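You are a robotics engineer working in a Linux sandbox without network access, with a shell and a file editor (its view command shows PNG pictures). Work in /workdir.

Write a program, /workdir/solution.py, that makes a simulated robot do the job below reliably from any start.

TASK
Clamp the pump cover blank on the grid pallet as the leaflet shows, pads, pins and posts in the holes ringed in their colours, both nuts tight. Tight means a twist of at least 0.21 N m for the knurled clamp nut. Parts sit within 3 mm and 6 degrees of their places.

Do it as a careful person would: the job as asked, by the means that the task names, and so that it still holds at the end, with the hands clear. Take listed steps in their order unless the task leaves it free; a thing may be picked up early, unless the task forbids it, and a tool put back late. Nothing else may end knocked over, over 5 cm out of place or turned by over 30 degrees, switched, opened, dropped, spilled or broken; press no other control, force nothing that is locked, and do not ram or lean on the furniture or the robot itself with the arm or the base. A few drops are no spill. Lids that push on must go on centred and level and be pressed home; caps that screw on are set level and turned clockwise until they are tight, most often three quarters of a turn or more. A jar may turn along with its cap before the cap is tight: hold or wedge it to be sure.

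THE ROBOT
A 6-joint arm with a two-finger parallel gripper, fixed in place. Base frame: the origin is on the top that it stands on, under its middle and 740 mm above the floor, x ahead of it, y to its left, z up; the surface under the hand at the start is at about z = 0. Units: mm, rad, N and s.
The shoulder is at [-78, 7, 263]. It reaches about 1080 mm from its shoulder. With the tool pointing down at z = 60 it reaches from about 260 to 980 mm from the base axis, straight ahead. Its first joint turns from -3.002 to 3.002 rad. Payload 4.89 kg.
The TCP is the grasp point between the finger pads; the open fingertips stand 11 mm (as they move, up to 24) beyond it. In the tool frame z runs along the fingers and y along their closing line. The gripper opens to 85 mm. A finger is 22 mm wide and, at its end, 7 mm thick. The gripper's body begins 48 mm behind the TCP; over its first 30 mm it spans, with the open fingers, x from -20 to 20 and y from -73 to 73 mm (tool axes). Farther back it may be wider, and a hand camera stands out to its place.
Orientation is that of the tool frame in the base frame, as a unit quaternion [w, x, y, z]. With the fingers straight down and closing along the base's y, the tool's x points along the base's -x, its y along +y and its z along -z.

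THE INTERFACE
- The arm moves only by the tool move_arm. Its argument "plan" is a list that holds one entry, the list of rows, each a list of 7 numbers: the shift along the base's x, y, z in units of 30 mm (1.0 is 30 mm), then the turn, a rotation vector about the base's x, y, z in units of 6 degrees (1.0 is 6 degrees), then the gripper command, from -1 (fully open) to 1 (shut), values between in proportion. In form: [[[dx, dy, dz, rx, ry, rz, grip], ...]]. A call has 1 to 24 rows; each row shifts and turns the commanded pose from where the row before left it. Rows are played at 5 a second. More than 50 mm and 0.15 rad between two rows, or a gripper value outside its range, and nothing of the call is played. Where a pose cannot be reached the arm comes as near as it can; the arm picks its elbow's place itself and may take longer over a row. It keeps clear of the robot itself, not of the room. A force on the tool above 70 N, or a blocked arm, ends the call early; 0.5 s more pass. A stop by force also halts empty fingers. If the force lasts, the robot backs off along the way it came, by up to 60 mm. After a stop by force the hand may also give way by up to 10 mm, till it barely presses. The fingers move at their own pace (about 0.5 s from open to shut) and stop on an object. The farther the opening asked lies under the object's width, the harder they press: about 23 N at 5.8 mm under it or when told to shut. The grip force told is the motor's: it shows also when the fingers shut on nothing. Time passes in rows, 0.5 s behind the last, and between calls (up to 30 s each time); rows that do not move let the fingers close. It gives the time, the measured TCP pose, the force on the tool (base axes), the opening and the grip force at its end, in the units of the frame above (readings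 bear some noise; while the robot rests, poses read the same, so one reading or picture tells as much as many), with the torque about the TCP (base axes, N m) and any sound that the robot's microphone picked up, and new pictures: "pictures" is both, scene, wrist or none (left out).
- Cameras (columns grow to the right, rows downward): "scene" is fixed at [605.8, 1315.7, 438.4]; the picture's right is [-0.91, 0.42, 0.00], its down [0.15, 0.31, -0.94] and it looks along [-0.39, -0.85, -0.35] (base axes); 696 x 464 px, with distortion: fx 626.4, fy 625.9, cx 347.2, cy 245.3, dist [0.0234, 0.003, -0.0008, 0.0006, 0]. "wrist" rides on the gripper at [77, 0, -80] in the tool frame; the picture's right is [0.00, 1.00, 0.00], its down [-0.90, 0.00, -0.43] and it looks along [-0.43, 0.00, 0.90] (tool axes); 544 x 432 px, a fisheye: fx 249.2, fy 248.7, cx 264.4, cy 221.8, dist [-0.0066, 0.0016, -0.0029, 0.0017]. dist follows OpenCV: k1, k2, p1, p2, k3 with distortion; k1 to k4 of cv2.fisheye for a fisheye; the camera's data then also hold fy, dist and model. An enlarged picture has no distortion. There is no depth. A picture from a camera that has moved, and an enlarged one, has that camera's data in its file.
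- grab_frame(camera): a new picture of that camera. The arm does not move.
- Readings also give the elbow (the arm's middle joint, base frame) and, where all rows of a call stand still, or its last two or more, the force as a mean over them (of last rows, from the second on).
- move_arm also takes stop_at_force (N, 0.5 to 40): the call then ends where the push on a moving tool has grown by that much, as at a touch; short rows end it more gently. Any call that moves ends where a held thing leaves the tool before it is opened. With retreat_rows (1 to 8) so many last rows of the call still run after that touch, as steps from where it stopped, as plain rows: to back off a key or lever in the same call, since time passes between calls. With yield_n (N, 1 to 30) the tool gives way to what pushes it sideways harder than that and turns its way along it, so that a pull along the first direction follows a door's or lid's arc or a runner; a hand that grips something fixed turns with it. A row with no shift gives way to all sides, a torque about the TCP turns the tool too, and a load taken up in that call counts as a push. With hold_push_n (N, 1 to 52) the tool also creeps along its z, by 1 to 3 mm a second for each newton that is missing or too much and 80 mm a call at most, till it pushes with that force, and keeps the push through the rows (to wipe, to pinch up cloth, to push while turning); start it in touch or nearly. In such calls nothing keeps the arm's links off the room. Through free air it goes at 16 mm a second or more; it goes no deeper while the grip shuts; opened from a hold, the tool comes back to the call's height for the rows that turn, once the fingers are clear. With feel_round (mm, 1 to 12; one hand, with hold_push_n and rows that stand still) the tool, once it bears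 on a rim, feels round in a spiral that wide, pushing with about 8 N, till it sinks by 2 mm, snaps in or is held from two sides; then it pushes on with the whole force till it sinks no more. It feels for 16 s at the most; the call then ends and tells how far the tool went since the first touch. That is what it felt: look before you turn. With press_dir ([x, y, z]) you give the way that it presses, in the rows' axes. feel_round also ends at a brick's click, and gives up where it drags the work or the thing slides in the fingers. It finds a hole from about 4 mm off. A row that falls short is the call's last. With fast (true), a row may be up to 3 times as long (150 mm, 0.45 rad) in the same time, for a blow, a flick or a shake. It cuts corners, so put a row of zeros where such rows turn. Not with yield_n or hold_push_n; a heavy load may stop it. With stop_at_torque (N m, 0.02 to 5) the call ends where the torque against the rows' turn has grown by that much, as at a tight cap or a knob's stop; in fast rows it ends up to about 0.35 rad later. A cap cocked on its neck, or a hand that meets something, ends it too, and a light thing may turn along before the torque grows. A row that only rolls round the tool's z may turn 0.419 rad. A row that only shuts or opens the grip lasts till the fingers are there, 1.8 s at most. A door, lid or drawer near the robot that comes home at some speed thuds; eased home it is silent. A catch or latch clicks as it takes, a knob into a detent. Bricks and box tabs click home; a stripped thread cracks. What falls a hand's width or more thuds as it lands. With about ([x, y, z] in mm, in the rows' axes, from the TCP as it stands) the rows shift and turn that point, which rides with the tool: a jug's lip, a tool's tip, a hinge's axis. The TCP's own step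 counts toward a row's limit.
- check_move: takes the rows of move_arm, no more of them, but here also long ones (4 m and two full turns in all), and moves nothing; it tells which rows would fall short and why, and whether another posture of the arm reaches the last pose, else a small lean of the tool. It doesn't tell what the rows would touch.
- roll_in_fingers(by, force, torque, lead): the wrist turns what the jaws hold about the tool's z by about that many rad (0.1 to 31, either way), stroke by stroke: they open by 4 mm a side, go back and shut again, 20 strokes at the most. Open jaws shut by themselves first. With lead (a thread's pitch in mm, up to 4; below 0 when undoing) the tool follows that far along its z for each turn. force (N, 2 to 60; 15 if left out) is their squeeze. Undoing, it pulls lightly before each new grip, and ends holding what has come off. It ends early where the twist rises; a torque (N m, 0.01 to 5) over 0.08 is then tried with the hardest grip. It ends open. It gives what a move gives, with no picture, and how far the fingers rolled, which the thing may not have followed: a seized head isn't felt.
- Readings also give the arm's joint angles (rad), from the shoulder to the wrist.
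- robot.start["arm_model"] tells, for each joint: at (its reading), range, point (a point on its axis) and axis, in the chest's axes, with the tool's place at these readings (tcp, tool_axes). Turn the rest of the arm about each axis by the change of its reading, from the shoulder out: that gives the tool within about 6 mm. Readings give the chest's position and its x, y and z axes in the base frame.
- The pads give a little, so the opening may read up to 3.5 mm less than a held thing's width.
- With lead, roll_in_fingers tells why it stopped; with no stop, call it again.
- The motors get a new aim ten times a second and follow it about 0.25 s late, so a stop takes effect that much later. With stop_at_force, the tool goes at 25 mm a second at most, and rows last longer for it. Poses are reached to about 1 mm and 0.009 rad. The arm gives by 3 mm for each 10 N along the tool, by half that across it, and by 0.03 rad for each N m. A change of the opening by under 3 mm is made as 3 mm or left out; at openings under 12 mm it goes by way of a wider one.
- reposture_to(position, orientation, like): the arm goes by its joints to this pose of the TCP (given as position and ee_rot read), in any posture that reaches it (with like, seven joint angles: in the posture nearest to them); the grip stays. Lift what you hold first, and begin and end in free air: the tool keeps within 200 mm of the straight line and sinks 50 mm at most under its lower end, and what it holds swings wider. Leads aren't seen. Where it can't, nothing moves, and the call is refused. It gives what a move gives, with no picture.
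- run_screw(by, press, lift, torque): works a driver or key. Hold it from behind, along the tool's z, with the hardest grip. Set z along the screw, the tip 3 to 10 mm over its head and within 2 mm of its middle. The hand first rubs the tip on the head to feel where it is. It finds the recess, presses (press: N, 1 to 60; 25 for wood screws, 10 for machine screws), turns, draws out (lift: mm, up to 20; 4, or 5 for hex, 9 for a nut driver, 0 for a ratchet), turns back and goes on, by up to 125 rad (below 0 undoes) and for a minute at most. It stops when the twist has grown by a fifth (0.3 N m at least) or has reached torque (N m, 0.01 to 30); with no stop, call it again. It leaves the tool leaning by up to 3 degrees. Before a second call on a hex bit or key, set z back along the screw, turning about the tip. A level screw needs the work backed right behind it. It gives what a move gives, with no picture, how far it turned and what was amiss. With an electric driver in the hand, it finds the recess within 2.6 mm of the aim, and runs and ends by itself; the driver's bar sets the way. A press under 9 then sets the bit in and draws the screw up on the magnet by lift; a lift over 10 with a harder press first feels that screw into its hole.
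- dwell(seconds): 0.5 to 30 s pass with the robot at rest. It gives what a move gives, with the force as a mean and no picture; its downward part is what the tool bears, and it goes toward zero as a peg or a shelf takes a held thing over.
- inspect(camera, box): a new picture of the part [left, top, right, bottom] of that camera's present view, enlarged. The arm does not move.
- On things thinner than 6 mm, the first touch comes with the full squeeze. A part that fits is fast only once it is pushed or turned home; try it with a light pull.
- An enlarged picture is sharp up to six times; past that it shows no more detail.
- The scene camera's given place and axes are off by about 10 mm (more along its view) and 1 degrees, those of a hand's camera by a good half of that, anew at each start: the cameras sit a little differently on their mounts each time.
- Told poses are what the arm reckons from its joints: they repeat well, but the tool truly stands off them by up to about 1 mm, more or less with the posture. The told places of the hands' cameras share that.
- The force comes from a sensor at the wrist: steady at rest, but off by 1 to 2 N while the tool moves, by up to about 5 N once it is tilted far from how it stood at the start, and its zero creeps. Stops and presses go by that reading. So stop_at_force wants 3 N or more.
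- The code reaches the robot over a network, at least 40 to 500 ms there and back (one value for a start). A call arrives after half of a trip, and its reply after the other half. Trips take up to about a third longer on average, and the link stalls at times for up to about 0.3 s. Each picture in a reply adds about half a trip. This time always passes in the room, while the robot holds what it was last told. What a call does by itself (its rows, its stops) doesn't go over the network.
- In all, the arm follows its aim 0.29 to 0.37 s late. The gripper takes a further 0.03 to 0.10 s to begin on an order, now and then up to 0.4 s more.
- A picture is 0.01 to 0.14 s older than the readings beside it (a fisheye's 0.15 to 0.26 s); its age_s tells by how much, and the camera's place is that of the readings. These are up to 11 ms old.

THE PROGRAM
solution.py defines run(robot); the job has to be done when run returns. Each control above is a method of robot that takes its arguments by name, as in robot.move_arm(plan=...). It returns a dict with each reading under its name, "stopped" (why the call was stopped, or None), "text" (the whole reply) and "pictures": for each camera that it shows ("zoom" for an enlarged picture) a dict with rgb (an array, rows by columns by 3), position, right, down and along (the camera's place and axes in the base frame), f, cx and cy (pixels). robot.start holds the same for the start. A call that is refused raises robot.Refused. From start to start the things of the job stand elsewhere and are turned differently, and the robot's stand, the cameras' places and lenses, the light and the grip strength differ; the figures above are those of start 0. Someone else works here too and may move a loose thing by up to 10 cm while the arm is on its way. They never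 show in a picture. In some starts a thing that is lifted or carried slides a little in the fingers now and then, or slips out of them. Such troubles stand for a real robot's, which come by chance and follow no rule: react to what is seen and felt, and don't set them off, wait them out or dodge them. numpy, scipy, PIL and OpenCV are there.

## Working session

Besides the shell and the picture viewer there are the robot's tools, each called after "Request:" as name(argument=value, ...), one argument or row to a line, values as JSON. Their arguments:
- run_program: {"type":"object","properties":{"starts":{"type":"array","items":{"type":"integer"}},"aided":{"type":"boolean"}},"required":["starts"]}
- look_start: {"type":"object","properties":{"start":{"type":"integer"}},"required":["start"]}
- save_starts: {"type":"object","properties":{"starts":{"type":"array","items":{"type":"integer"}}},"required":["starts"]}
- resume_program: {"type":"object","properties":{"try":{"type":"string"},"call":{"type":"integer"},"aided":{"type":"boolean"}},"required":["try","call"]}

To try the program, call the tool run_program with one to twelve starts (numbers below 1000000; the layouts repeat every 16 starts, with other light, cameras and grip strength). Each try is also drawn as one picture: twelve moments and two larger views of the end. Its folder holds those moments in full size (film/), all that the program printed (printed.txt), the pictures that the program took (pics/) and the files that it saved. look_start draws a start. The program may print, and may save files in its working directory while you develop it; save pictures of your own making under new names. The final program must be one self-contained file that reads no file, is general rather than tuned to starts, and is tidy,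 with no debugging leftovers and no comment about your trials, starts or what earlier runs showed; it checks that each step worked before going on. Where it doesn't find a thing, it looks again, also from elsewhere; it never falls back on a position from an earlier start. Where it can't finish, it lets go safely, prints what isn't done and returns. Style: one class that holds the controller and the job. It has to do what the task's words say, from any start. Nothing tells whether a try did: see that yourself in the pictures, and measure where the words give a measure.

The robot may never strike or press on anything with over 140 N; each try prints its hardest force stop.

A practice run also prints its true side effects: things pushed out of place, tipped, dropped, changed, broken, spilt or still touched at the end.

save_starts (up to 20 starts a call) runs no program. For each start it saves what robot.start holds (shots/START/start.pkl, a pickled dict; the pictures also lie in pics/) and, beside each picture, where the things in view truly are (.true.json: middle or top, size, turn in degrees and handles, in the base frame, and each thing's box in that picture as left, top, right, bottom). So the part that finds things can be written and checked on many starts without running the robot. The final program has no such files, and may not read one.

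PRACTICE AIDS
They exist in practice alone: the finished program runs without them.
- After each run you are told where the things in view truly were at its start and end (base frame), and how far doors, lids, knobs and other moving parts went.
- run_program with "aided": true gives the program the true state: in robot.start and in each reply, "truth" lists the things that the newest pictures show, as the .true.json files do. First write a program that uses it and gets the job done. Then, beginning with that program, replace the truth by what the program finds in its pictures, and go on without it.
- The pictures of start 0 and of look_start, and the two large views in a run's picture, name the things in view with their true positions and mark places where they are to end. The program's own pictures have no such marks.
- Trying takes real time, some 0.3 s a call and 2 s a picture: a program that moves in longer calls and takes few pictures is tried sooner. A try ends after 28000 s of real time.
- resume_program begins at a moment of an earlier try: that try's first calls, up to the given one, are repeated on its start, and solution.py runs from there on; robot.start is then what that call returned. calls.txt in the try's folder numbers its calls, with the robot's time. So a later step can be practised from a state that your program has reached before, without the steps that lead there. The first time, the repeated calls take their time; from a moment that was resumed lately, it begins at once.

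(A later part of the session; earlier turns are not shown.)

```bash
cd /workdir; cat src/60_handle.py
```

```text
    # ------------------------------------------------------------------ choosing grips

    def resting(self, kind, tool, width):
        """How a part is best put down from a grip: its pose over the origin, its tilt, and what that costs.

        It is to stand as nearly upright as the hand allows. A flat one may be let go aslant, to tip flat.
        """
        shape, balls, options = self.shapes[kind], self.hand_balls(width + 8), []
        for tilt in 0, 0 if kind in PEGS else 0.75, np.pi / 2, np.pi:
            pose = self.pose(turn=(0, tilt, 0)) @ self.pose(turn=-np.arctan2(tool[1, 2], tool[0, 2]) * UP)
            foot = self.carry(pose, np.vstack([shape.corners, 0 * UP]))[:, 2].min()
            hand = self.carry(pose @ tool, balls[:, :3])[:, 2] - balls[:, 3] - np.where(balls[:, 3] < 5, 1.2, 5)
            pose[:3, 3] = *-self.carry(pose, shape.middle)[:2], -min(foot, hand.min())
            if (pose @ tool)[2, 2] < -0.53:
                options.append(Record(pose=pose, tilt=tilt, cost=3.5 * tilt + max(foot - hand.min(), 0)))
        return min(options, key=lambda option: option.cost)

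    def grip(self, kind, tool, turns, width, cost, along=0.0, skew=0.0):
        """One style of grip: the tool's poses in the part's frame, for each turn about the part's axis.

        A skewed grip comes at the part out of true, and turns it into line as the fingers shut.
        """
        tools, holds = (np.array([self.pose((along, 0, 0), (turn + aside) * UP) @ tool for turn in turns])
                        for aside in (skew, 0))
        lean = np.arccos(np.clip(-tool[2, 2], -1, 1))
        return Record(tools=tools, holds=holds, width=width, span=(width + 28 * abs(np.sin(skew))) / np.cos(skew),
                      lean=lean, cost=cost + 4 * abs(skew) + 0.6 * (tool[2, 0] < -1e-6),
                      detour=DETOUR + 3 * min(lean, 1) + self.resting(kind, holds[0], width).cost,
                      direct=not skew and lean < (0.01 if kind == "nut" else 1))

    def grips(self, kind):
        """The ways to take a part: from its top with the hand leaning, from its foot, and from its side."""
        part, shape, grips = PARTS[kind], self.shapes[kind], []
        body = shape.solids[0]
        all_round, either_way = np.arange(24) * np.pi / 12, np.array([0, np.pi])
        upside_down = self.pose((body.low + body.high - 2) * UP, (np.pi, 0, 0))

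        def from_top(lean, width, corner=None, lower=0.0):
            corner = corner or np.clip((2.5 if part.tips < 10 else 6) / (np.tan(abs(lean)) + 1e-6), 4, 11)
            side = 1 if lean > 0 else -1
            tool = self.hand_down((side * corner, 0, part.tips - lower), 0, lean)
            return tool @ self.pose((side * 11, 0, -self.fingertip(width)))

        def from_side(lean, width, height, depth, roll=0.0):
            return self.hand_down(height * UP, 0, lean) @ self.pose((depth - self.fingertip(width)) * UP, roll * UP)

        for lean in [0.0] + [side * lean for lean in (0.1, 0.2, 0.35, 0.5, 0.65, 0.8, 0.95) for side in (1, -1)]:
            if kind == "arm":
                for skew, along in product((0, 0.3, -0.3, 0.6, -0.6), (-8, -22, 10)):
                    grips.append(self.grip(kind, from_top(lean, part.width), either_way, part.width,
                                           0.3 * (along != -8), along, skew))
                grips.append(self.grip(kind, from_top(lean, 80), either_way + np.pi / 2, 80, 3))
                continue
            tools = [from_top(lean, part.width)]
            if kind in HUES:
                tools.append(upside_down @ tools[0])
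            if kind in PEGS and abs(lean) > 0.6:
                clear_of_table = 22 * np.cos(lean) - part.width / 2 + 2
                tools += [from_top(lean, part.width, clear_of_table, lower) for lower in (1.5, 8)]
            grips += [self.grip(kind, tool, all_round, part.width, 0.1 * rank) for rank, tool in enumerate(tools)]
        if kind in ROUND:
            for slant, side, along in product((-0.4, 0, 0.4), (1, -1), (0, 6, -6)):
                depth = (part.width / 2 - 2.5 - 11 * abs(np.sin(slant))) / np.cos(slant)
                tool = from_side(side * (np.pi / 2 + slant), part.width, (body.low + body.high) / 2 + along, depth)
                grips.append(self.grip(kind, tool, all_round, part.width, 0.1 * abs(along)))
        if kind == "arm":
            grips += [self.grip(kind, from_side(side * np.pi / 2, 80, 8, 6), either_way + np.pi / 2, 80, 3)
                      for side in (1, -1)]
        if kind != "blank":
            length = np.ptp(shape.corners[:, 2]) + 2 * (kind in PEGS)
            for roll in np.pi / 2, -np.pi / 2:
                tool = from_side(np.pi / 2, length, shape.middle[2], 5 * (kind in PEGS), roll)
                grips.append(self.grip(kind, tool, all_round, length, 2))
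        return grips

    def rate(self, tools, opening, ignore, rise, back_off=0.0):
        """What it costs to work at each tool pose, with room to rise and to back off; infinite if there is none."""
        free = self.room(tools, opening, ignore) > 0
        for shifts in np.tile(rise * UP, (len(tools), 1)), -back_off * tools[:, :3, 2]:
            if free.any():
                free[free] = self.room_along(tools[free], shifts[free], opening, ignore) > 0
        costs = np.full(len(tools), np.inf)
        if free.any():
            tools = tools[free]
            tilt = np.arccos((-tools[:, 2, 2]).clip(-1, 1))
            cramp = 10 - self.room(self.shifted(tools, 10 * UP), opening, ignore).clip(max=10)
            costs[free] = 3 * tilt + 3 * tilt ** 2 + 0.02 * cramp ** 2 + 0.05 * self.effort(tools)
        return costs

    def rate_pick(self, part, grip, opening):
        """What it costs to take a part by each turn of a grip; one like a grip that has missed costs more."""
        tools = part.pose @ grip.tools
        costs = self.rate(tools, opening, [part], 15, BACK_OFF)
        for shutting in np.arange(grip.width, opening - 4, 12):
            free = costs < np.inf
            costs[free] += np.where(self.room(tools[free], shutting, [part]) > -3, 0, np.inf)
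        return costs + 4 * self.times_tried(tools)

    def times_tried(self, tools):
        """For each tool pose, how many grips that missed, and how many drags, ended in one like it."""
        aside = np.linalg.inv(np.reshape(self.tried, (-1, 1, 4, 4))) @ tools
        near = np.linalg.norm(aside[..., :3, 3], axis=-1) < 12
        return (near & (abs(aside[..., 1, 1] * aside[..., 2, 2]) > 0.9)).sum(0)

    def plan_picks(self, parts, seat, play):
        """The best ways to pick up one of the parts, each with whether it can go straight on to the seat.

        play is how much wider than the part the fingers are to stand as they come round it.
        """
        def least_cost(grip):
            return grip.cost + (6 * grip.lean if grip.direct else grip.detour)

        plans = []
        for grip, part in product(sorted(self.grips(parts[0].kind), key=least_cost), parts):
            if len(plans) > 12 and least_cost(grip) > min(plan.cost for plan in plans) + 2.5:
                break
            opening = min(grip.span + play, FULL_OPENING)
            picking = self.rate_pick(part, grip, opening)
            placing = np.full(len(picking), np.inf)
            if grip.direct and picking.min() < np.inf:
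                placing = self.rate(self.pallet.pose @ seat @ grip.holds, grip.width + 8, [part], BACK_OFF)
            if part.kind in ROUND:
                placing[:] = placing.min()
            costs = grip.cost + picking + np.minimum(placing, grip.detour)
            plans += [Record(part=part, width=grip.width, opening=opening, tool=grip.tools[i], hold=grip.holds[i],
                             cost=costs[i], direct=placing[i] < grip.detour)
                      for i in np.argsort(costs)[:3] if costs[i] < np.inf]
        return sorted(plans, key=lambda plan: plan.cost)

    # ------------------------------------------------------------------ handling parts

    def forget(self, part):
        """Strikes a part from the list; the search for it begins where it was last known."""
        self.things = [thing for thing in self.things if thing is not part]
        self.lost = part

    def refute(self, part):
        """Strikes a part from the list as one that may never have been there."""
        self.forget(part)
        self.refuted.append(Record(kind=part.kind, middle=self.middle(part)))

    def look_again(self, part):
        """Fits a part anew in a close view, whichever way round it lies."""
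        known, best, place = part.pose, 0.0, part.pose
        view = self.close_view(self.middle(part), self.shapes[part.kind].size + 15)
        for (x, y), pose in product(product((0, -4, 4), repeat=2), self.look_alikes(part)):
            if best < 0.75 or x == y == 0:
                part.pose = self.shifted(pose, (x, y, 0))
                self.fit(part, [view] + part.views, FREE if part.views else RESTING, reaches=(4, 3, 3, 2, 1, 0.7))
                match = self.match(part, [view])
                if match > best:
                    best, place = match, part.pose
        if best < (0.42 if np.linalg.norm((place - known)[:3, 3]) < 2.5 else 0.58):
            part.pose = known
            self.refute(part)
            raise RuntimeError(f"the {part.kind} is no longer where it was")
        part.pose = place
        if part.views:
            self.settle(part)

    def holding(self):
        """Whether the fingers stand as far apart as the held part is wide."""
        return self.held is not None and -4 < self.reading["width"] - self.held.width < 2

    def reach_for(self, plans):
        """Brings the open fingers round a part by the first plan that can be carried out, and gives that plan."""
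        tools = np.array([plan.part.pose @ plan.tool for plan in plans])
        self.set_opening(plans[0].opening)
        chosen = self.travel(tools @ self.pose(-BACK_OFF * UP), lambda index: [tools[index]])
        plan, part = plans[chosen], plans[chosen].part
        self.set_opening(plan.opening)
        self.look_again(part)
        tool = part.pose @ plan.tool
        if np.linalg.norm(tool[:3, 3] - tools[chosen, :3, 3]) > 5 \
                or np.linalg.norm(self.turn_between(tool, tools[chosen])) > 0.15:
            raise RuntimeError(f"the {part.kind} lies otherwise than it seemed")
        self.move(tool @ self.pose(-45 * UP), step=15)
        if self.touch(tool, 10):
            self.tried.append(tool)
            self.forget(part)
            raise RuntimeError(f"the fingers met something on the way to the {part.kind}")
        return plan

    def pick(self, kind, seat):
        """Picks up the handiest loose part of a kind, and tells whether it can go straight to its seat.

        A part that has come to lie on something is taken first, since it may be in the way.
        """
        loose = [thing for thing in self.things if thing.kind == kind and thing.seat is None]
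        loose = [part for part in loose if self.lowest(part) > 5] or loose
        if not loose:
            raise RuntimeError(f"there is no {kind} to be found")
        plans = self.plan_picks(loose, seat, 12) or self.plan_picks(loose, seat, 5)
        if not plans:
            self.drag_clear(loose[0])
            raise RuntimeError(f"the {kind} had to be dragged clear")
        plan = self.reach_for(plans)
        self.held = part = plan.part
        part.grip, part.width = np.linalg.inv(plan.hold), plan.width
        self.set_opening(0)
        if not self.holding():
            self.tried.append(self.tool)
            if self.reading["width"] < 3:
                self.refute(part)
            raise RuntimeError(f"the fingers did not get the {kind}")
        self.lift_clear()
        return plan.direct

    def lift_clear(self):
        """Raises the held part straight off the table, or out of whatever it is in or on."""
        part, foot = self.held, self.lowest(self.held)
        rise = 12 if foot < 3 else np.clip(STUD_TOP + HOVER - foot, 0, PARTS[part.kind].entry + HOVER)
        self.move(self.shifted(self.tool, rise * UP), step=15)

    def plan_drags(self, part):
        """Ways to drag a part to a freer place: a pose with the edge of the shut tips on its top, and a pull."""
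        body = self.carry(part.pose, self.shapes[part.kind].solids[0].corners)
        top = np.r_[body[:, :2].mean(0), body[:, 2].max()]
        points = self.load_points(part.kind, self.shifted(part.pose, 3 * UP))
        angles = np.arange(24) * np.pi / 12
        pulls = np.vstack([length * np.c_[np.cos(angles), np.sin(angles), 0 * angles] for length in (15, 30, 45)])
        passing = self.gaps(points + np.array([0.3, 0.6, 1])[:, None, None, None] * pulls[:, None], part).min((0, 2))
        pulls = pulls[passing > min(self.gaps(points, part).min(), 1) - 1.5]
        pulls = pulls[np.argsort(0.05 * np.linalg.norm(pulls, axis=1) - self.gaps(top + 20 * UP + pulls, part))]
        tools, costs = [], []
        for lean, (x, y) in product((0.4, 0.7, 1.0), ((1, 0), (-1, 0), (0, 1), (0, -1))):
            edge = self.pose(turn=(lean * y, -lean * x, 0)) @ self.pose((-11 * x, -7 * y, -self.fingertip(0)))
            for aside, yaw in product(product((0, 4, -4), (0, 4, -4), [0]), angles):
                tools.append(self.hand_down(top + aside, yaw) @ edge)
                costs.append(abs(y) + 0.2 * np.linalg.norm(aside))
        costs += self.rate(np.array(tools), 0, [part], 5, BACK_OFF)
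        tools = np.array(tools)[np.argsort(costs)[:min(np.isfinite(costs).sum(), 80)]]
        ways = [(tool, pull) for pull in pulls[:12]
                for tool in tools[self.room_along(tools, pull, 0, [part]) > 0][:2]]
        return sorted(ways, key=lambda way: self.times_tried(self.shifted(*way)).sum())

    def drag_clear(self, part):
        """Drags a part that the fingers cannot get round to a freer place."""
        ways = self.plan_drags(part)
        try:
            self.set_opening(0)
            tool, pull = ways[self.travel([tool @ self.pose(-BACK_OFF * UP) for tool, _ in ways])]
            self.tried.append(self.shifted(tool, pull))
            self.move(self.shifted(tool, 5 * UP), step=15)
            met = self.touch(self.shifted(tool, -8 * UP), 5)
            if met:
                rows = self.rows([self.shifted(self.tool, pull)], 1.6)
                self.play([self.row()] * 4 + rows, hold_push_n=5, press_dir=[0, 0, -1])
            raised = self.shifted(self.tool, 6 * UP)
            self.move(raised, raised @ self.pose(-BACK_OFF * UP), step=15)
            if not met:
                raise RuntimeError(f"there is no {part.kind} where one seemed to be")
        except RuntimeError:
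            self.refute(part)
            raise
        part.pose = self.shifted(part.pose, pull / 2)
        self.forget(part)

    def view_past_fingers(self):
        return self.close_view(self.carry(self.tool, np.array([20.0, 0, 40])), 130)

    def check_grip(self, view):
        """Tells whether a view shows that the held part has slid along the pads, and notes where to.

        A picture tells too little of a small shift along the line of sight, so that does not count.
        """
        if not self.holding():
            raise RuntimeError(f"the {self.held.kind} has left the fingers")
        part, known, closing = self.held, self.held.pose, self.tool[:3, 1]
        onward = np.cross(closing, UP) / np.linalg.norm(np.cross(closing, UP))
        axes = np.c_[onward, closing, np.cross(onward, closing)]
        corners = self.shapes[part.kind].corners
        sights = self.carry(known, corners) - view.camera[:3, 3]
        sights /= np.linalg.norm(sights, axis=1, keepdims=True)
        best = max(self.fit(part, [view], (0.6, 0.2, 0.6, 0.003, 0.015, 0.003), axes, (2, 1.5, 1, 0.7)) + 0.1, 0.5)
        place = known
        for x, z in product((0, -4, 4, -8, 8), (0, -5, -10)):
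            if best < 0.78 or x == z == 0:
                part.pose = self.shifted(known, axes @ (x, 0, z))
                match = self.fit(part, [view], (3, 0.2, 2, 0.003, 0.06, 0.003), axes, (4, 3, 2, 1.5, 1, 0.7, 0.7))
                if match > best:
                    best, place = match, part.pose
        shifts = self.carry(place, corners) - self.carry(known, corners)
        slid = np.linalg.norm(np.cross(shifts, sights), axis=1).max() > 2
        if slid:
            part.grip = np.linalg.inv(self.tool) @ place
        self.put_tool(self.tool)
        return slid

    def check_pallet(self, view):
        """Tells whether a view shows the pallet in its place; if not, it is looked for from further off."""
        known = self.pallet.pose
        in_place = self.fit(self.pallet, [view], (1.5, 1.5, 0.1, 1e-4, 1e-4, 0.003), reaches=(2, 1.5, 1, 0.7)) > 0.55
        self.put_pallet(self.pallet.pose if in_place else known)
        if not in_place and not any(self.refind_pallet(self.look_at(known[:3, 3], 380, 240, slant), 130)
                                    for slant in (0, 0.4)):
            raise RuntimeError("the pallet is not to be seen")
        return in_place

    def bring_over(self, places, rise, back_off=0.0):
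        """Carries the held part to that far above the best of these poses, and gives that pose."""
        part = self.held
        tools = places @ np.linalg.inv(part.grip)
        costs = self.rate(tools, part.width + 8, [part], BACK_OFF, back_off)
        order = np.argsort(costs)[:np.isfinite(costs).sum()]
        return places[order[self.travel(self.shifted(tools[order], rise * UP), lambda index: [tools[order[index]]])]]

    def let_go(self, direction):
        """Opens the fingers a little and draws them off that way."""
        part, self.held = self.held, None
        self.set_opening(part.width + 8)
        self.move(self.shifted(self.tool, 20 * direction), step=10)
        self.move(self.shifted(self.tool, (BACK_OFF - 20) * direction))

    def free_places(self, part):
        """Poses on the table that have room for a part and are handy for the arm."""
        grid = np.array(list(product(range(-300, 301, 20), range(-130, 201, 20), [8])))
        spots = self.carry(self.pallet.pose, grid)
        gaps = self.gaps(spots, part) - self.shapes[part.kind].size
        remote = (abs(np.linalg.norm((spots - SHOULDER)[:, :2], axis=1) - 520) - 130).clip(0)
        merit = gaps.clip(max=60) - remote - 0.03 * np.linalg.norm(spots - self.middle(part), axis=1)
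        best = [spots[i] * (1, 1, 0) for i in np.argsort(-merit)[:12] if gaps[i] > 5]
        turns = np.arange(12) * np.pi / 6
        return np.reshape([self.pose(spot, turn * UP) for spot in best for turn in turns], (-1, 4, 4))

    def set_aside(self):
        """Puts the held part on a free spot of the table; one that cannot stand is laid ready for a better grip."""
        part = self.held
        rest, places = self.resting(part.kind, np.linalg.inv(part.grip), part.width), self.free_places(part)
        if rest.tilt and part.kind in PEGS:
            ready = self.rate(places @ self.hand_down(30 * UP, np.pi, -0.65), 30, [part], 15, BACK_OFF) < np.inf
            places = places[ready] if ready.any() else places
        place = self.bring_over(places @ rest.pose, CARRY, BACK_OFF)
        self.check_grip(self.view_past_fingers())
        tool = place @ np.linalg.inv(part.grip)
        self.move(self.shifted(tool, 20 * UP))
        self.touch(self.shifted(tool, -10 * UP), 6)
        self.let_go(-self.tool[:3, 2])
        part.pose, part.views = place, []
        if rest.cost > 1:
            self.forget(part)
            self.examine(part.kind, self.middle(part), [place])
        else:
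            part.pose[2, 3] = 0

    def put_down(self):
        """Frees the hand of what it holds: sets that aside or, where that cannot be done, straight down."""
        try:
            if self.holding():
                self.lift_clear()
                self.set_aside()
        except RuntimeError as trouble:
            print(f"Cannot set the part aside: {trouble}.")
        part = self.held
        if self.holding():
            self.touch(self.shifted(self.tool, -(self.lowest(part) + 10) * UP), 6)
            self.let_go(-self.tool[:3, 2])
        elif part:
            self.held = None
            self.set_opening(max(self.reading["width"], part.width) + 8)
        if part:
            self.forget(part)

    def lower_onto(self, seat):
        """Lowers the held part into its seat till it bears; a nut ends on the top of its stud."""
        part, entry = self.held, PARTS[self.held.kind].entry
        turns = np.arange(24 if part.kind in ROUND else 1) * np.pi / 12
        seats = np.array([seat @ self.pose(turn=turn * UP) for turn in turns])
        if part.kind == "nut":
            seats = seats[abs(self.joints(self.pallet.pose @ seats @ np.linalg.inv(part.grip))[:, 5] + 1) < 1.3]

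        def too_high():
            if not self.holding():
                raise RuntimeError(f"the {part.kind} has left the fingers")
            return part.pose[2, 3] - (self.pallet.pose @ seat)[2, 3] > PARTS[part.kind].slack

        found_afresh = False
        for _ in range(3):
            turned = np.linalg.inv(self.pallet.pose) @ self.bring_over(self.pallet.pose @ seats, entry + HOVER)
            view = self.view_past_fingers()
            if self.check_grip(view) and part.kind == "nut":
                raise RuntimeError("the nut has slid off the middle of the fingers")
            found_afresh = not found_afresh and not self.check_pallet(view)
            if found_afresh:
                continue
            goal = self.pallet.pose @ turned @ np.linalg.inv(part.grip)
            self.move(self.shifted(goal, (entry + HOVER) * UP), self.shifted(goal, (entry + 9) * UP), step=15)
            self.touch(self.shifted(goal, -6 * UP), 9)
            if too_high():  # go on from where the chamfer has led it
                self.touch(self.shifted(self.tool, (goal[2, 3] - self.tool[2, 3] - 6) * UP), 9)
            if too_high():
                self.feel_round()
            if too_high():
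                self.check_grip(self.view_past_fingers())
            if not too_high():
                return
            self.lift_clear()
        raise RuntimeError(f"the {part.kind} does not go home")

    def feel_round(self):
        self.play([self.row()] * 5, hold_push_n=9, feel_round=3, press_dir=[0, 0, -1])

    def tighten(self):
        """Turns the nut between the fingers till the twist is reached."""
        for _ in range(4):
            reading = self.note(self.robot.roll_in_fingers(by=20, force=20, torque=NUT_TORQUE, lead=THREAD_LEAD))
            self.opening = reading["width"]
            if "rose to the torque" in reading["text"]:
                return
        raise RuntimeError("the nut does not get tight")

    def screw_on(self):
        """Starts the held nut on its thread under a light push, tries it with a pull, and runs it down."""
        start = self.shifted(self.tool, 3 * UP)
        for attempt in range(3):
            if attempt:
                self.move(start)
                self.feel_round()
            self.play([self.row()] * 5, hold_push_n=4)
            self.play([self.row(turn=-0.2 * UP)] * 10, hold_push_n=4)
            if self.touch(self.shifted(self.tool, 5 * UP), 8):
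                return self.tighten()
        raise RuntimeError("the nut does not take the thread")

    def retighten(self, nut):
        """Takes a nut that is on its stud and turns it tight."""
        grip = self.grips("nut")[0]
        tools = nut.pose @ grip.tools
        costs = self.rate(tools, grip.width + 12, [nut], BACK_OFF) + abs(self.joints(tools)[:, 5] + 0.5)
        self.reach_for([Record(part=nut, opening=grip.width + 12, tool=grip.tools[i]) for i in np.argsort(costs)[:8]])
        self.tighten()
        self.move(self.shifted(self.tool, BACK_OFF * UP), step=15)

    def shows_in(self, part, seat):
        """Whether a close view from where the hand is shows the part in its seat."""
        part.pose = self.pallet.pose @ seat
        view = self.close_view(self.middle(part), self.shapes[part.kind].size + 15)
        return self.fit(part, [view], (1, 1, 0.5, 0.005, 0.005, 0.02), reaches=(2, 1.5, 1, 0.7)) > 0.55

    def examine_seat(self, kind, seat, point):
        """Looks for a part that was lost near a point of the pallet; it may be home after all."""
        self.check_pallet(self.look_at(self.carry(self.pallet.pose, DECK * UP), 300, 140))
        home = self.pallet.pose @ seat
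        self.examine(kind, point, [self.shifted(home, rise * UP) for rise in range(0, PARTS[kind].entry + 3, 4)])
        for part in self.things:
            if part.kind == kind and self.over(part, seat) < 3:
                turn = np.cross(home[:3, 2], part.pose[:3, 2]) if kind in ROUND else self.turn_between(home, part.pose)
                if np.linalg.norm(turn) < 0.08 and part.pose[2, 2] > 0:
                    if kind == "nut":
                        part.pose, part.views = self.shifted(home, (part.pose - home)[:3, 3]), []
                    elif abs(part.pose[2, 3] - home[2, 3]) < 3:
                        part.pose, part.seat = home, seat
```

```bash
cd /workdir; cat src/70_job.py src/99_tail.py; cat tracer.py; cat solution.py
```

```text
    # ------------------------------------------------------------------ the job

    def seats(self):
        """The leaflet's steps: each part with its pose in the pallet's frame."""
        steps = []
        for kind, part in PARTS.items():
            places = {"blank": [(0, 0, 0)], "arm": [(STUDS[0] - 6, 0, 0), (STUDS[1] + 6, 0, np.pi)]}.get(kind)
            if kind in PEGS:
                places = [(i * PITCH, j * PITCH, 0) for i, j in RINGS[kind]]
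            for x, y, turn in places or [(x, 0, 0) for x in STUDS]:
                steps.append((kind, self.pose((x, y, part.seat), turn * UP)))
        return steps

    def survey(self):
        """Finds the pallet, the leaflet and the parts; it begins afresh if the pallet cannot be measured."""
        for _ in range(3):
            try:
                self.find_pallet()
                views = self.view_leaflet()
                self.spot_leaflet(views)
                self.measure_pallet()
                self.spot_leaflet(views)
                break
            except (RuntimeError, self.robot.Refused) as trouble:
                print(f"Setback in the survey: {trouble}.")
                self.things = [thing for thing in self.things if thing is not self.pallet]
                self.camera_fix, self.joint_errors = np.eye(4), np.zeros(6)
        else:
            raise RuntimeError("the pallet could not be measured")
        for slant in 0, 0.4:
            self.search(THINGS, self.pallet.pose[:3, 3], slant=slant)

    def fetch(self, kind, seat):
        """Takes up a part, by way of the table where the first grip will not do for its seat."""
        for _ in range(5):
            if self.pick(kind, seat):
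                return self.held
            self.set_aside()
        raise RuntimeError(f"no grip on the {kind} suits its seat")

    def mount(self, kind, seat):
        """Puts a part in its seat and checks that it is there; a nut is also turned tight."""
        on_stud = [thing for thing in self.things if thing.kind == kind == "nut" and self.over(thing, seat) < 4]
        if on_stud:
            part = on_stud[0]
            self.retighten(part)
        else:
            part = self.fetch(kind, seat)
            self.lower_onto(seat)
            if kind == "nut":
                self.screw_on()
            self.let_go(UP)
        if not self.shows_in(part, seat):
            self.forget(part)
            raise RuntimeError(f"the {kind} does not show in its seat")
        part.seat, part.views = seat, []

    def over(self, part, seat):
        """How far aside from a seat a part is."""
        return np.linalg.norm((part.pose - self.pallet.pose @ seat)[:2, 3])

    def recover(self, kind, seat):
        """After a mishap: puts down what is still held, frees the hand, and finds what has gone astray."""
        self.put_down()
        centre = self.middle(self.lost or self.pallet) * (1, 1, 0)
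        if self.lost and self.missing([kind]) and self.distance(self.pallet, centre[None])[0] < 25:
            self.examine_seat(kind, seat, centre)
        self.find_again(centre)
        self.lost = None

    def take_step(self, kind, seat):
        """Gets one part into its seat, trying afresh after each mishap."""
        for thing in self.things:
            if thing.seat is seat:
                thing.seat = None
        for attempt in range(12):
            try:
                if attempt:
                    self.recover(kind, seat)
                if not any(thing.seat is seat for thing in self.things):
                    self.mount(kind, seat)
                return
            except (RuntimeError, self.robot.Refused) as trouble:
                print(f"Setback with the {kind}: {trouble}.")
        raise RuntimeError(f"the {kind} could not be mounted")

    def withdraw(self):
        """Puts down what is still held and takes the hand clear."""
        try:
            self.put_down()
            self.travel([self.shifted(self.tool, rise * UP) for rise in (120, 60)]
                        + [self.tool @ self.pose(-100 * UP)])
        except (RuntimeError, self.robot.Refused) as trouble:
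            print(f"The hand stays where it is: {trouble}.")

    def run(self):
        """Takes the leaflet's steps, then tries both nuts once more, since each clamp may have eased the other."""
        steps = self.seats()
        steps += steps[-2:]
        try:
            self.survey()
            while steps:
                self.take_step(*steps[0])
                steps.pop(0)
            print("The blank is clamped and both nuts are tight.")
        except (RuntimeError, self.robot.Refused) as trouble:
            undone = [kind for kind, _ in steps[:-2]] + ["the last tightening of the nuts"]
            print(f"Stopped: {trouble}. Not done: {', '.join(undone)}.")
        self.withdraw()


def run(robot):
    PalletJob(robot).run()
"""dev: traced job"""
from dev import *
import traceback
np.set_printoptions(precision=2,suppress=True,linewidth=200)
class Traced(job.PalletJob):
    def __init__(s,robot):
        s.f=open('trace.txt','w',buffering=1); s.depth=0; s.log=[]; s.t0=time.time()
        super().__init__(Spy(robot))
    def say(s,*a): print(f"[{s.robot.calls:4d} {s.reading['time']:6.0f}s {time.time()-s.t0:4.0f}r]"+'  '*s.depth,*a,file=s.f)
    def err(s,t):
        T=[x for x in (s.robot.truth or []) if NAMES.get(x['name'])==t.kind]
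        if not T or t.pose is None: return ''
        m=s.middle(t); x=min(T,key=lambda x:np.linalg.norm(np.array(x['centre'])-m))
        return f"err {m-np.array(x['centre'])} tilt {x.get('tilt')}"
    def make_view(s,picture):
        v=super().make_view(picture)
        s.log.append(dict(pic=picture,tool=s.tool,measured=s.measured,opening=s.reading['width'],tag=s.robot.calls,fix=s.camera_fix,dq=s.joint_errors,truth=s.robot.truth,things=[(t.kind,t.pose,t.seat is not None,t is s.held) for t in s.things]))
        return v
    def fit(s,thing,views,*a,**k):
        b=thing.pose; m=super().fit(thing,views,*a,**k)
        if s.inside in('shows_in','check_pallet'):
            s.say(f'fit {thing.kind} pic{len(s.log)-1} m={m:.2f} moved',thing.pose[:3,3]-b[:3,3],np.degrees(s.turn_between(b,thing.pose)),s.err(thing))
        return m
    def touch(s,pose,force):
        r=super().touch(pose,force); s.say('touch',r,'left',s.tool[:3,3]-pose[:3,3],'F',s.reading['contact_force'],'w',s.reading['width'],(s.reading['stopped'] or '')[:70].split(':')[-1].replace(' the force on the tool changed by as much as was ask','')); return r
    def feel_round(s):
        b=s.tool; super().feel_round(); s.say('feel',s.tool[:3,3]-b[:3,3],s.reading['stopped'] or '')
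    def check_grip(s,v):
        g=s.held.grip; old,s.inside=s.inside,None; r=super().check_grip(v); s.inside=old
        s.say('SLID' if r else 'grip',(s.held.grip-g)[:3,3],np.degrees(s.turn_between(g,s.held.grip)),s.err(s.held)); return r
    def note(s,r):
        super().note(r)
        if False or hasattr(s,'robot') and ('rolled' in r['text'] or (r.get('stopped') and 'as much as was asked' not in r['stopped'] and 'it sank' not in r['stopped'])): s.say('TEXT',s.tool[:3,3],r['width'],[l[:250] for l in r['text'].split('\n') if 'roll' in l or 'stop' in l or 'sound' in l])
        return r
    def set_opening(s,o):
        super().set_opening(o)
        if o==0 and s.held: s.say('shut w',s.reading['width'],'lean',np.degrees(np.arccos(min(1,-s.tool[2,2]))).round(),'at',s.tool[:3,3],'griplean',np.degrees(np.arccos(np.clip(-s.held.grip[2,2],-1,1))).round())
    def add(s,t):
        super().add(t)
        if s.things[-1] is t: s.say('add',t.kind,s.middle(t),'tilt %.0f'%np.degrees(np.arccos(t.pose[2,2].clip(-1,1))),'m%.2f'%s.match(t,t.views),f'pic{len(s.log)-1}',s.err(t))
    drops={}; sab=None; throw=0
    def lower_onto(s,seat):
        if s.drops.get(s.held.kind):
            s.drops[s.held.kind]-=1; s.sab=int(s.rng.random()<0.25)
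        old,s.inside=s.inside,'lower_onto'
        try: return super().lower_onto(seat)
        except Exception as e:
            s.say('!!',repr(e)[:200]); e.told=1; raise
        finally: s.sab=None; s.inside=old
    def play(s,rows,**o):
        if s.sab is None or o: return super().play(rows,**o)
        if s.sab: s.sab-=1; return super().play(rows)
        s.sab=None; n=int(s.rng.integers(max(1,len(rows)*5//10),len(rows))); g=max(-1,1-2*(s.held.width+7)/85)
        if s.rng.random()<s.throw:
            t=s.tool[:3,1]*s.rng.choice([-1,1]) if s.rng.random()<0.6 else s.tool[:3,0]*s.rng.choice([-1,1])
            super().play(rows[:max(1,len(rows)//3)]); rows=[s.row((0,0,6),t*0.14)]*int(s.rng.integers(3,7)); n=len(rows); rows+=[s.row()]*3
        rows=rows[:n]+[r[:6]+[g] for r in rows[n:n+2]]; rows+=[s.row()[:6]+[g]]*2; k=len(rows)-24
        if k>0: super().play(rows[:k]); rows=rows[k:]
        super().play(rows); super().play([s.row()]*10)
        s.robot.grab_frame(camera='scene'); inv=np.linalg.inv(s.pallet.pose)
        s.say('DROP',s.held.kind,s.carry(inv,s.middle(s.held)).round(),[(s.carry(inv,np.array(t['centre'])).round().tolist(),t['tilt']) for t in s.robot.truth or [] if NAMES.get(t['name'])==s.held.kind])
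        return True
    inside=None
    quick=False
    def seats(s): return [x for x in super().seats() if not(s.quick and x[0]=='nut')]
    def go(s,f=None):
        try: (f or s.run)()
        except BaseException: traceback.print_exc(file=s.f); raise
        finally:
            s.say('end'); pickle.dump(s.log,open('log.pkl','wb'))
def wrap(name,quiet=False):
    f=getattr(job.PalletJob,name)
    def g(s,*a,**k):
        if not quiet: s.say(name,*[x if isinstance(x,str) else getattr(x,'kind','') for x in a]); s.depth+=1
        old,s.inside=s.inside,name
        try:
            r=f(s,*a,**k)
            if name=='look_again': s.say('again',a[0].kind,f'pic{len(s.log)-1}','tilt %.0f'%np.degrees(np.arccos(a[0].pose[2,2].clip(-1,1))),s.err(a[0]))
            if name=='tighten': s.say('z',s.tool[:3,3],[l[:200] for l in s.reading['text'].split('\n') if 'roll' in l or 'stop' in l])
            return r
        except Exception as e:
            if not getattr(e,'told',0): s.say('!!',name,repr(e)[:300]); e.told=1
            raise
        finally:
            s.inside=old
            if not quiet: s.depth-=1
    setattr(Traced,name,g)
for n in 'find_pallet view_leaflet drag_clear measure_pallet search find_again examine examine_seat mount set_aside recover tighten retighten'.split(): wrap(n)
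for n in 'look_again shows_in check_pallet scan pick'.split(): wrap(n,True)

def resumed(robot,run,idx):
    """a Traced job with the state of a logged picture"""
    from showrun import told
    log=pickle.load(open(f'/workdir/runs/{run}/log.pkl','rb')); e=log[idx]
    class R:
        Refused=robot.Refused
        start=robot.move_arm(plan=[[[0,0,0,0,0,0,max(-1,1-2*e['opening']/85)]]],pictures='wrist')
        def __getattr__(s,n): return getattr(robot,n)
    t=Traced(R()); t.mounts=[np.linalg.inv(x['measured'])@told(x['pic']) for x in log[:idx]]
    t.camera_fix=e['fix']; t.joint_errors=e['dq']; t.opening=e['opening']; t.wide_view()
    t.things=[t.thing(k,p) for k,p,_,_ in e['things']]
    t.pallet=[x for x in t.things if x.kind=='pallet'][0]; steps=t.seats()
    for x,y in zip(t.things,e['things']):
        if y[2]: x.seat=min((s for k,s in steps if k==x.kind),key=lambda s:t.over(x,s))
    return t,steps
import sys
sys.path.insert(0,'/workdir')
import tracer, numpy as np
def run(robot):
    t=tracer.Traced(robot); t.rng=np.random.default_rng(tracer.startno())
    t.drops=dict(pad=2,pin=3,blank=1,post=2,arm=1,washer=1,nut=1); t.throw=0.25
    t.go()
```

```bash
cd /workdir; cp solution.py drop_solution2.py; cp job_v3.py solution.py; grep -n 'mount arm' runs/032_start43/trace.txt | head; awk '/mount arm/{m=1} m' runs/032_start43/trace.txt | cut -c1-200 | head -70
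```

```text
220:[ 507   1134s 1750r] mount arm 
235:[ 534   1178s 1849r] mount arm 
243:[ 553   1245s 1895r] mount arm 
258:[ 605   1387s 2110r] mount arm 
268:[ 618   1428s 2165r] mount arm 
278:[ 631   1473s 2223r] mount arm 
288:[ 644   1516s 2273r] mount arm 
298:[ 657   1554s 2336r] mount arm 
311:[ 679   1631s 2455r] mount arm 
321:[ 692   1668s 2508r] mount arm 
[ 507   1134s 1750r] mount arm 
[ 512   1143s 1756r]   again arm pic101 tilt 0 err [ 0.58 -0.35 -0.11] tilt 0
[ 514   1148s 1758r]   touch False left [0. 0. 0.] F [-0.1, -0.4, 0.6] w 34.4 
[ 515   1150s 1760r]   shut w 22.0 lean 1.0 at [ 212.39 -272.86   26.65] griplean 0.0
[ 521   1163s 1772r]   DROP arm [-72.  49.  91.] [([-62.0, 83.0, 8.0], 0), ([420.0, 89.0, 8.0], 0)]
[ 521   1163s 1772r]   !! RuntimeError('a move ended early: out of reach')
[ 521   1163s 1772r] recover arm 
[ 522   1165s 1774r]   examine_seat arm  
[ 525   1168s 1777r]     fit pallet pic102 m=0.84 moved [-0.39 -0.02 -0.01] [-0.  0. -0.] err [0.12 0.34 0.41] tilt 0
[ 525   1168s 1777r]     examine arm  
[ 534   1178s 1849r]       add arm [ 563.65 -258.74    8.  ] tilt 0 m0.00 pic105 err [0.65 0.26 0.  ] tilt 0
[ 534   1178s 1849r]   find_again 
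[ 534   1178s 1849r]     search    
[ 534   1178s 1849r]     search    
[ 534   1178s 1849r]     search    
[ 534   1178s 1849r] mount arm 
[ 540   1222s 1871r]   again arm pic106 tilt 0 err [ 0.36  0.41 -0.08] tilt 0
[ 542   1228s 1877r]   touch False left [-0.4  -2.14  2.33] F [0.0, -3.2, 5.2] w 33.6 
[ 543   1230s 1880r]   shut w 22.0 lean 6.0 at [ 572.38 -255.62   29.36] griplean 6.0
[ 547   1234s 1885r]   grip [0. 0. 0.] [0. 0. 0.] err [0.47 0.6  0.93] tilt 0
[ 547   1234s 1886r]   fit pallet pic107 m=0.95 moved [0.01 0.18 0.  ] [ 0.   -0.    0.01] err [0.13 0.52 0.41] tilt 0
[ 549   1240s 1892r]   touch True left [-0.23 -0.2   6.62] F [-0.2, -0.2, -1.0] w 22.0 
[ 553   1245s 1895r]   fit arm pic108 m=0.89 moved [ 1.04 -0.27 -0.21] [-0.01  0.02  0.03] err [ 1.16 -0.11 -0.04] tilt 0
[ 553   1245s 1895r] mount arm 
[ 559   1258s 1905r]   again arm pic109 tilt 0 err [ 0.81 -1.1  -0.15] tilt 0
[ 561   1264s 1907r]   touch False left [0. 0. 0.] F [0.1, -1.2, 0.0] w 43.5 
[ 562   1266s 1908r]   shut w 0.0 lean 20.0 at [  83.58 -276.85   29.84] griplean 20.0
[ 562   1266s 1908r]   !! pick RuntimeError('the fingers did not get the arm')
[ 562   1266s 1908r] recover arm 
[ 563   1268s 1909r]   find_again 
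[ 563   1268s 1909r]     search    
[ 569   1280s 1927r]     examine arm 
[ 578   1294s 1974r]     examine arm 
[ 587   1325s 2027r]     examine arm 
[ 596   1357s 2072r]     examine arm 
[ 605   1387s 2110r]       add arm [   3.65 -195.71   34.72] tilt 70 m0.90 pic123 err [-91.35 -22.71  26.72] tilt 0
[ 605   1387s 2110r]     search    
[ 605   1387s 2110r]     search    
[ 605   1387s 2110r] mount arm 
[ 605   1387s 2111r]   drag_clear arm
[ 606   1411s 2123r]     !! drag_clear RuntimeError('no free way leads there')
[ 606   1411s 2123r] recover arm 
[ 606   1411s 2123r]   find_again 
[ 606   1411s 2123r]     search    
[ 609   1415s 2130r]     examine arm 
[ 618   1428s 2165r]       add arm [   7.01 -196.22   36.97] tilt 70 m0.90 pic127 err [-87.99 -23.22  28.97] tilt 0
[ 618   1428s 2165r]     search    
[ 618   1428s 2165r]     search    
[ 618   1428s 2165r] mount arm 
[ 618   1428s 2166r]   drag_clear arm
[ 619   1455s 2180r]     !! drag_clear RuntimeError('no free way leads there')
[ 619   1455s 2180r] recover arm 
[ 619   1455s 2180r]   find_again 
[ 619   1455s 2180r]     search    
[ 622   1459s 2189r]     examine arm 
[ 631   1473s 2223r]       add arm [  10.64 -196.62   37.82] tilt 70 m0.89 pic131 err [-84.36 -23.62  29.82] tilt 0
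[ 631   1473s 2223r]     search    
[ 631   1473s 2223r]     search    
[ 631   1473s 2223r] mount arm 
[ 631   1473s 2223r]   drag_clear arm
[ 632   1498s 2236r]     !! drag_clear RuntimeError('no free way leads there')
[ 632   1498s 2236r] recover arm 
[ 632   1498s 2236r]   find_again 
[ 632   1498s 2236r]     search    
[ 635   1502s 2244r]     examine arm 
[ 644   1516s 2273r]       add arm [  15.64 -195.88   35.26] tilt 70 m0.88 pic135 err [-79.36 -22.88  27.26] tilt 0
[ 644   1516s 2273r]     search    
[ 644   1516s 2273r]     search    
[ 644   1516s 2273r] mount arm 
[ 644   1516s 2274r]   drag_clear arm
```

```bash
cd /workdir; grep -n -B14 -A14 'row 24' runs/032_start32/trace.txt | cut -c1-230; echo; grep -c 'feel \[' runs/032*/trace.txt; grep -c 'feel \[' runs/030*/trace.txt
```

```text
208-[ 543   1158s 2061r]     search    
209-[ 543   1158s 2061r]     search    
210-[ 543   1158s 2061r] mount post 
211-[ 548   1180s 2074r]   again post pic116 tilt 0 err [ 0.27  0.03 -0.24] tilt 0
212-[ 550   1186s 2077r]   touch False left [0. 0. 0.] F [0.6, -0.1, -0.3] w 30.0 
213-[ 551   1188s 2078r]   shut w 18.0 lean 0.0 at [285.66 395.94  48.06] griplean 0.0
214-[ 555   1193s 2085r]   grip [0. 0. 0.] [0. 0. 0.] err [-0.29  0.05  0.6 ] tilt 0
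215-[ 555   1193s 2085r]   fit pallet pic117 m=0.83 moved [0.45 0.02 0.  ] [-0.   -0.    0.01] err [-0.47 -0.33  0.16] tilt 0
216-[ 557   1198s 2089r]   touch True left [0.17 0.56 6.33] F [0.3, -0.1, -0.4] w 18.0 
217-[ 561   1203s 2094r]   fit post pic118 m=0.85 moved [0.18 0.23 0.09] [ 0.08  0.04 -0.  ] err [-0.28 -0.14 -0.26] tilt 0
218-[ 561   1203s 2094r] mount post 
219-[ 566   1211s 2101r]   again post pic119 tilt 90 err [-0.14 -0.56 -0.05] tilt 90
220-[ 568   1217s 2105r]   touch False left [0. 0. 0.] F [0.0, 0.5, -0.1] w 30.4 
221-[ 569   1219s 2107r]   shut w 17.6 lean 36.0 at [ 50.52 384.95  27.25] griplean 54.0
222:[ 572   1227s 2116r]   TEXT [ 85.32 517.18  77.2 ] 17.6 ['stops so far: 1, the hardest at 70 N', 'stopped in row 24: the force on the tool passed its limit at 70 N (the readings are from after the stop); the commanded pose is 
223:[ 572   1227s 2116r]   !! RuntimeError('a move ended early: stopped in row 24: the force on the tool passed its limit at 70 N (the readings are from after the stop); the commanded pose is now the measured one')
224-[ 572   1227s 2116r] recover post 
225-[ 573   1229s 2118r]   set_aside
226-[ 576   1234s 2124r]     grip [0. 0. 0.] [0. 0. 0.] err [-0.65  0.24  0.33] tilt 1
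227-[ 578   1238s 2127r]     touch True left [ 0.68 -0.41  7.64] F [-0.3, 1.2, 1.4] w 17.6 
228-[ 581   1243s 2131r]     examine post  
229-[ 590   1253s 2156r]       add post [302.98 589.59  25.75] tilt 0 m0.00 pic123 err [-1.02 -0.41 -0.25] tilt 0
230-[ 590   1253s 2156r]   find_again 
231-[ 590   1253s 2156r]     search    
232-[ 590   1253s 2156r]     search    
233-[ 590   1253s 2156r]     search    
234-[ 590   1253s 2156r] mount post 
235-[ 595   1275s 2171r]   again post pic124 tilt 0 err [-1.29 -0.54 -0.17] tilt 0
236-[ 597   1281s 2174r]   touch False left [0. 0. 0.] F [1.0, -0.4, -0.4] w 30.4 
237-[ 598   1283s 2175r]   shut w 17.6 lean 0.0 at [303.35 589.61  47.6 ] griplean 0.0

runs/032_start32/trace.txt:0
runs/032_start33/trace.txt:0
runs/032_start35/trace.txt:0
runs/032_start36/trace.txt:0
runs/032_start41/trace.txt:1
runs/032_start43/trace.txt:0
runs/032_start45/trace.txt:0
runs/032_start47/trace.txt:0
runs/030_start1012/trace.txt:0
runs/030_start1015/trace.txt:1
runs/030_start1016/trace.txt:1
runs/030_start1017/trace.txt:2
runs/030_start1018/trace.txt:1
```

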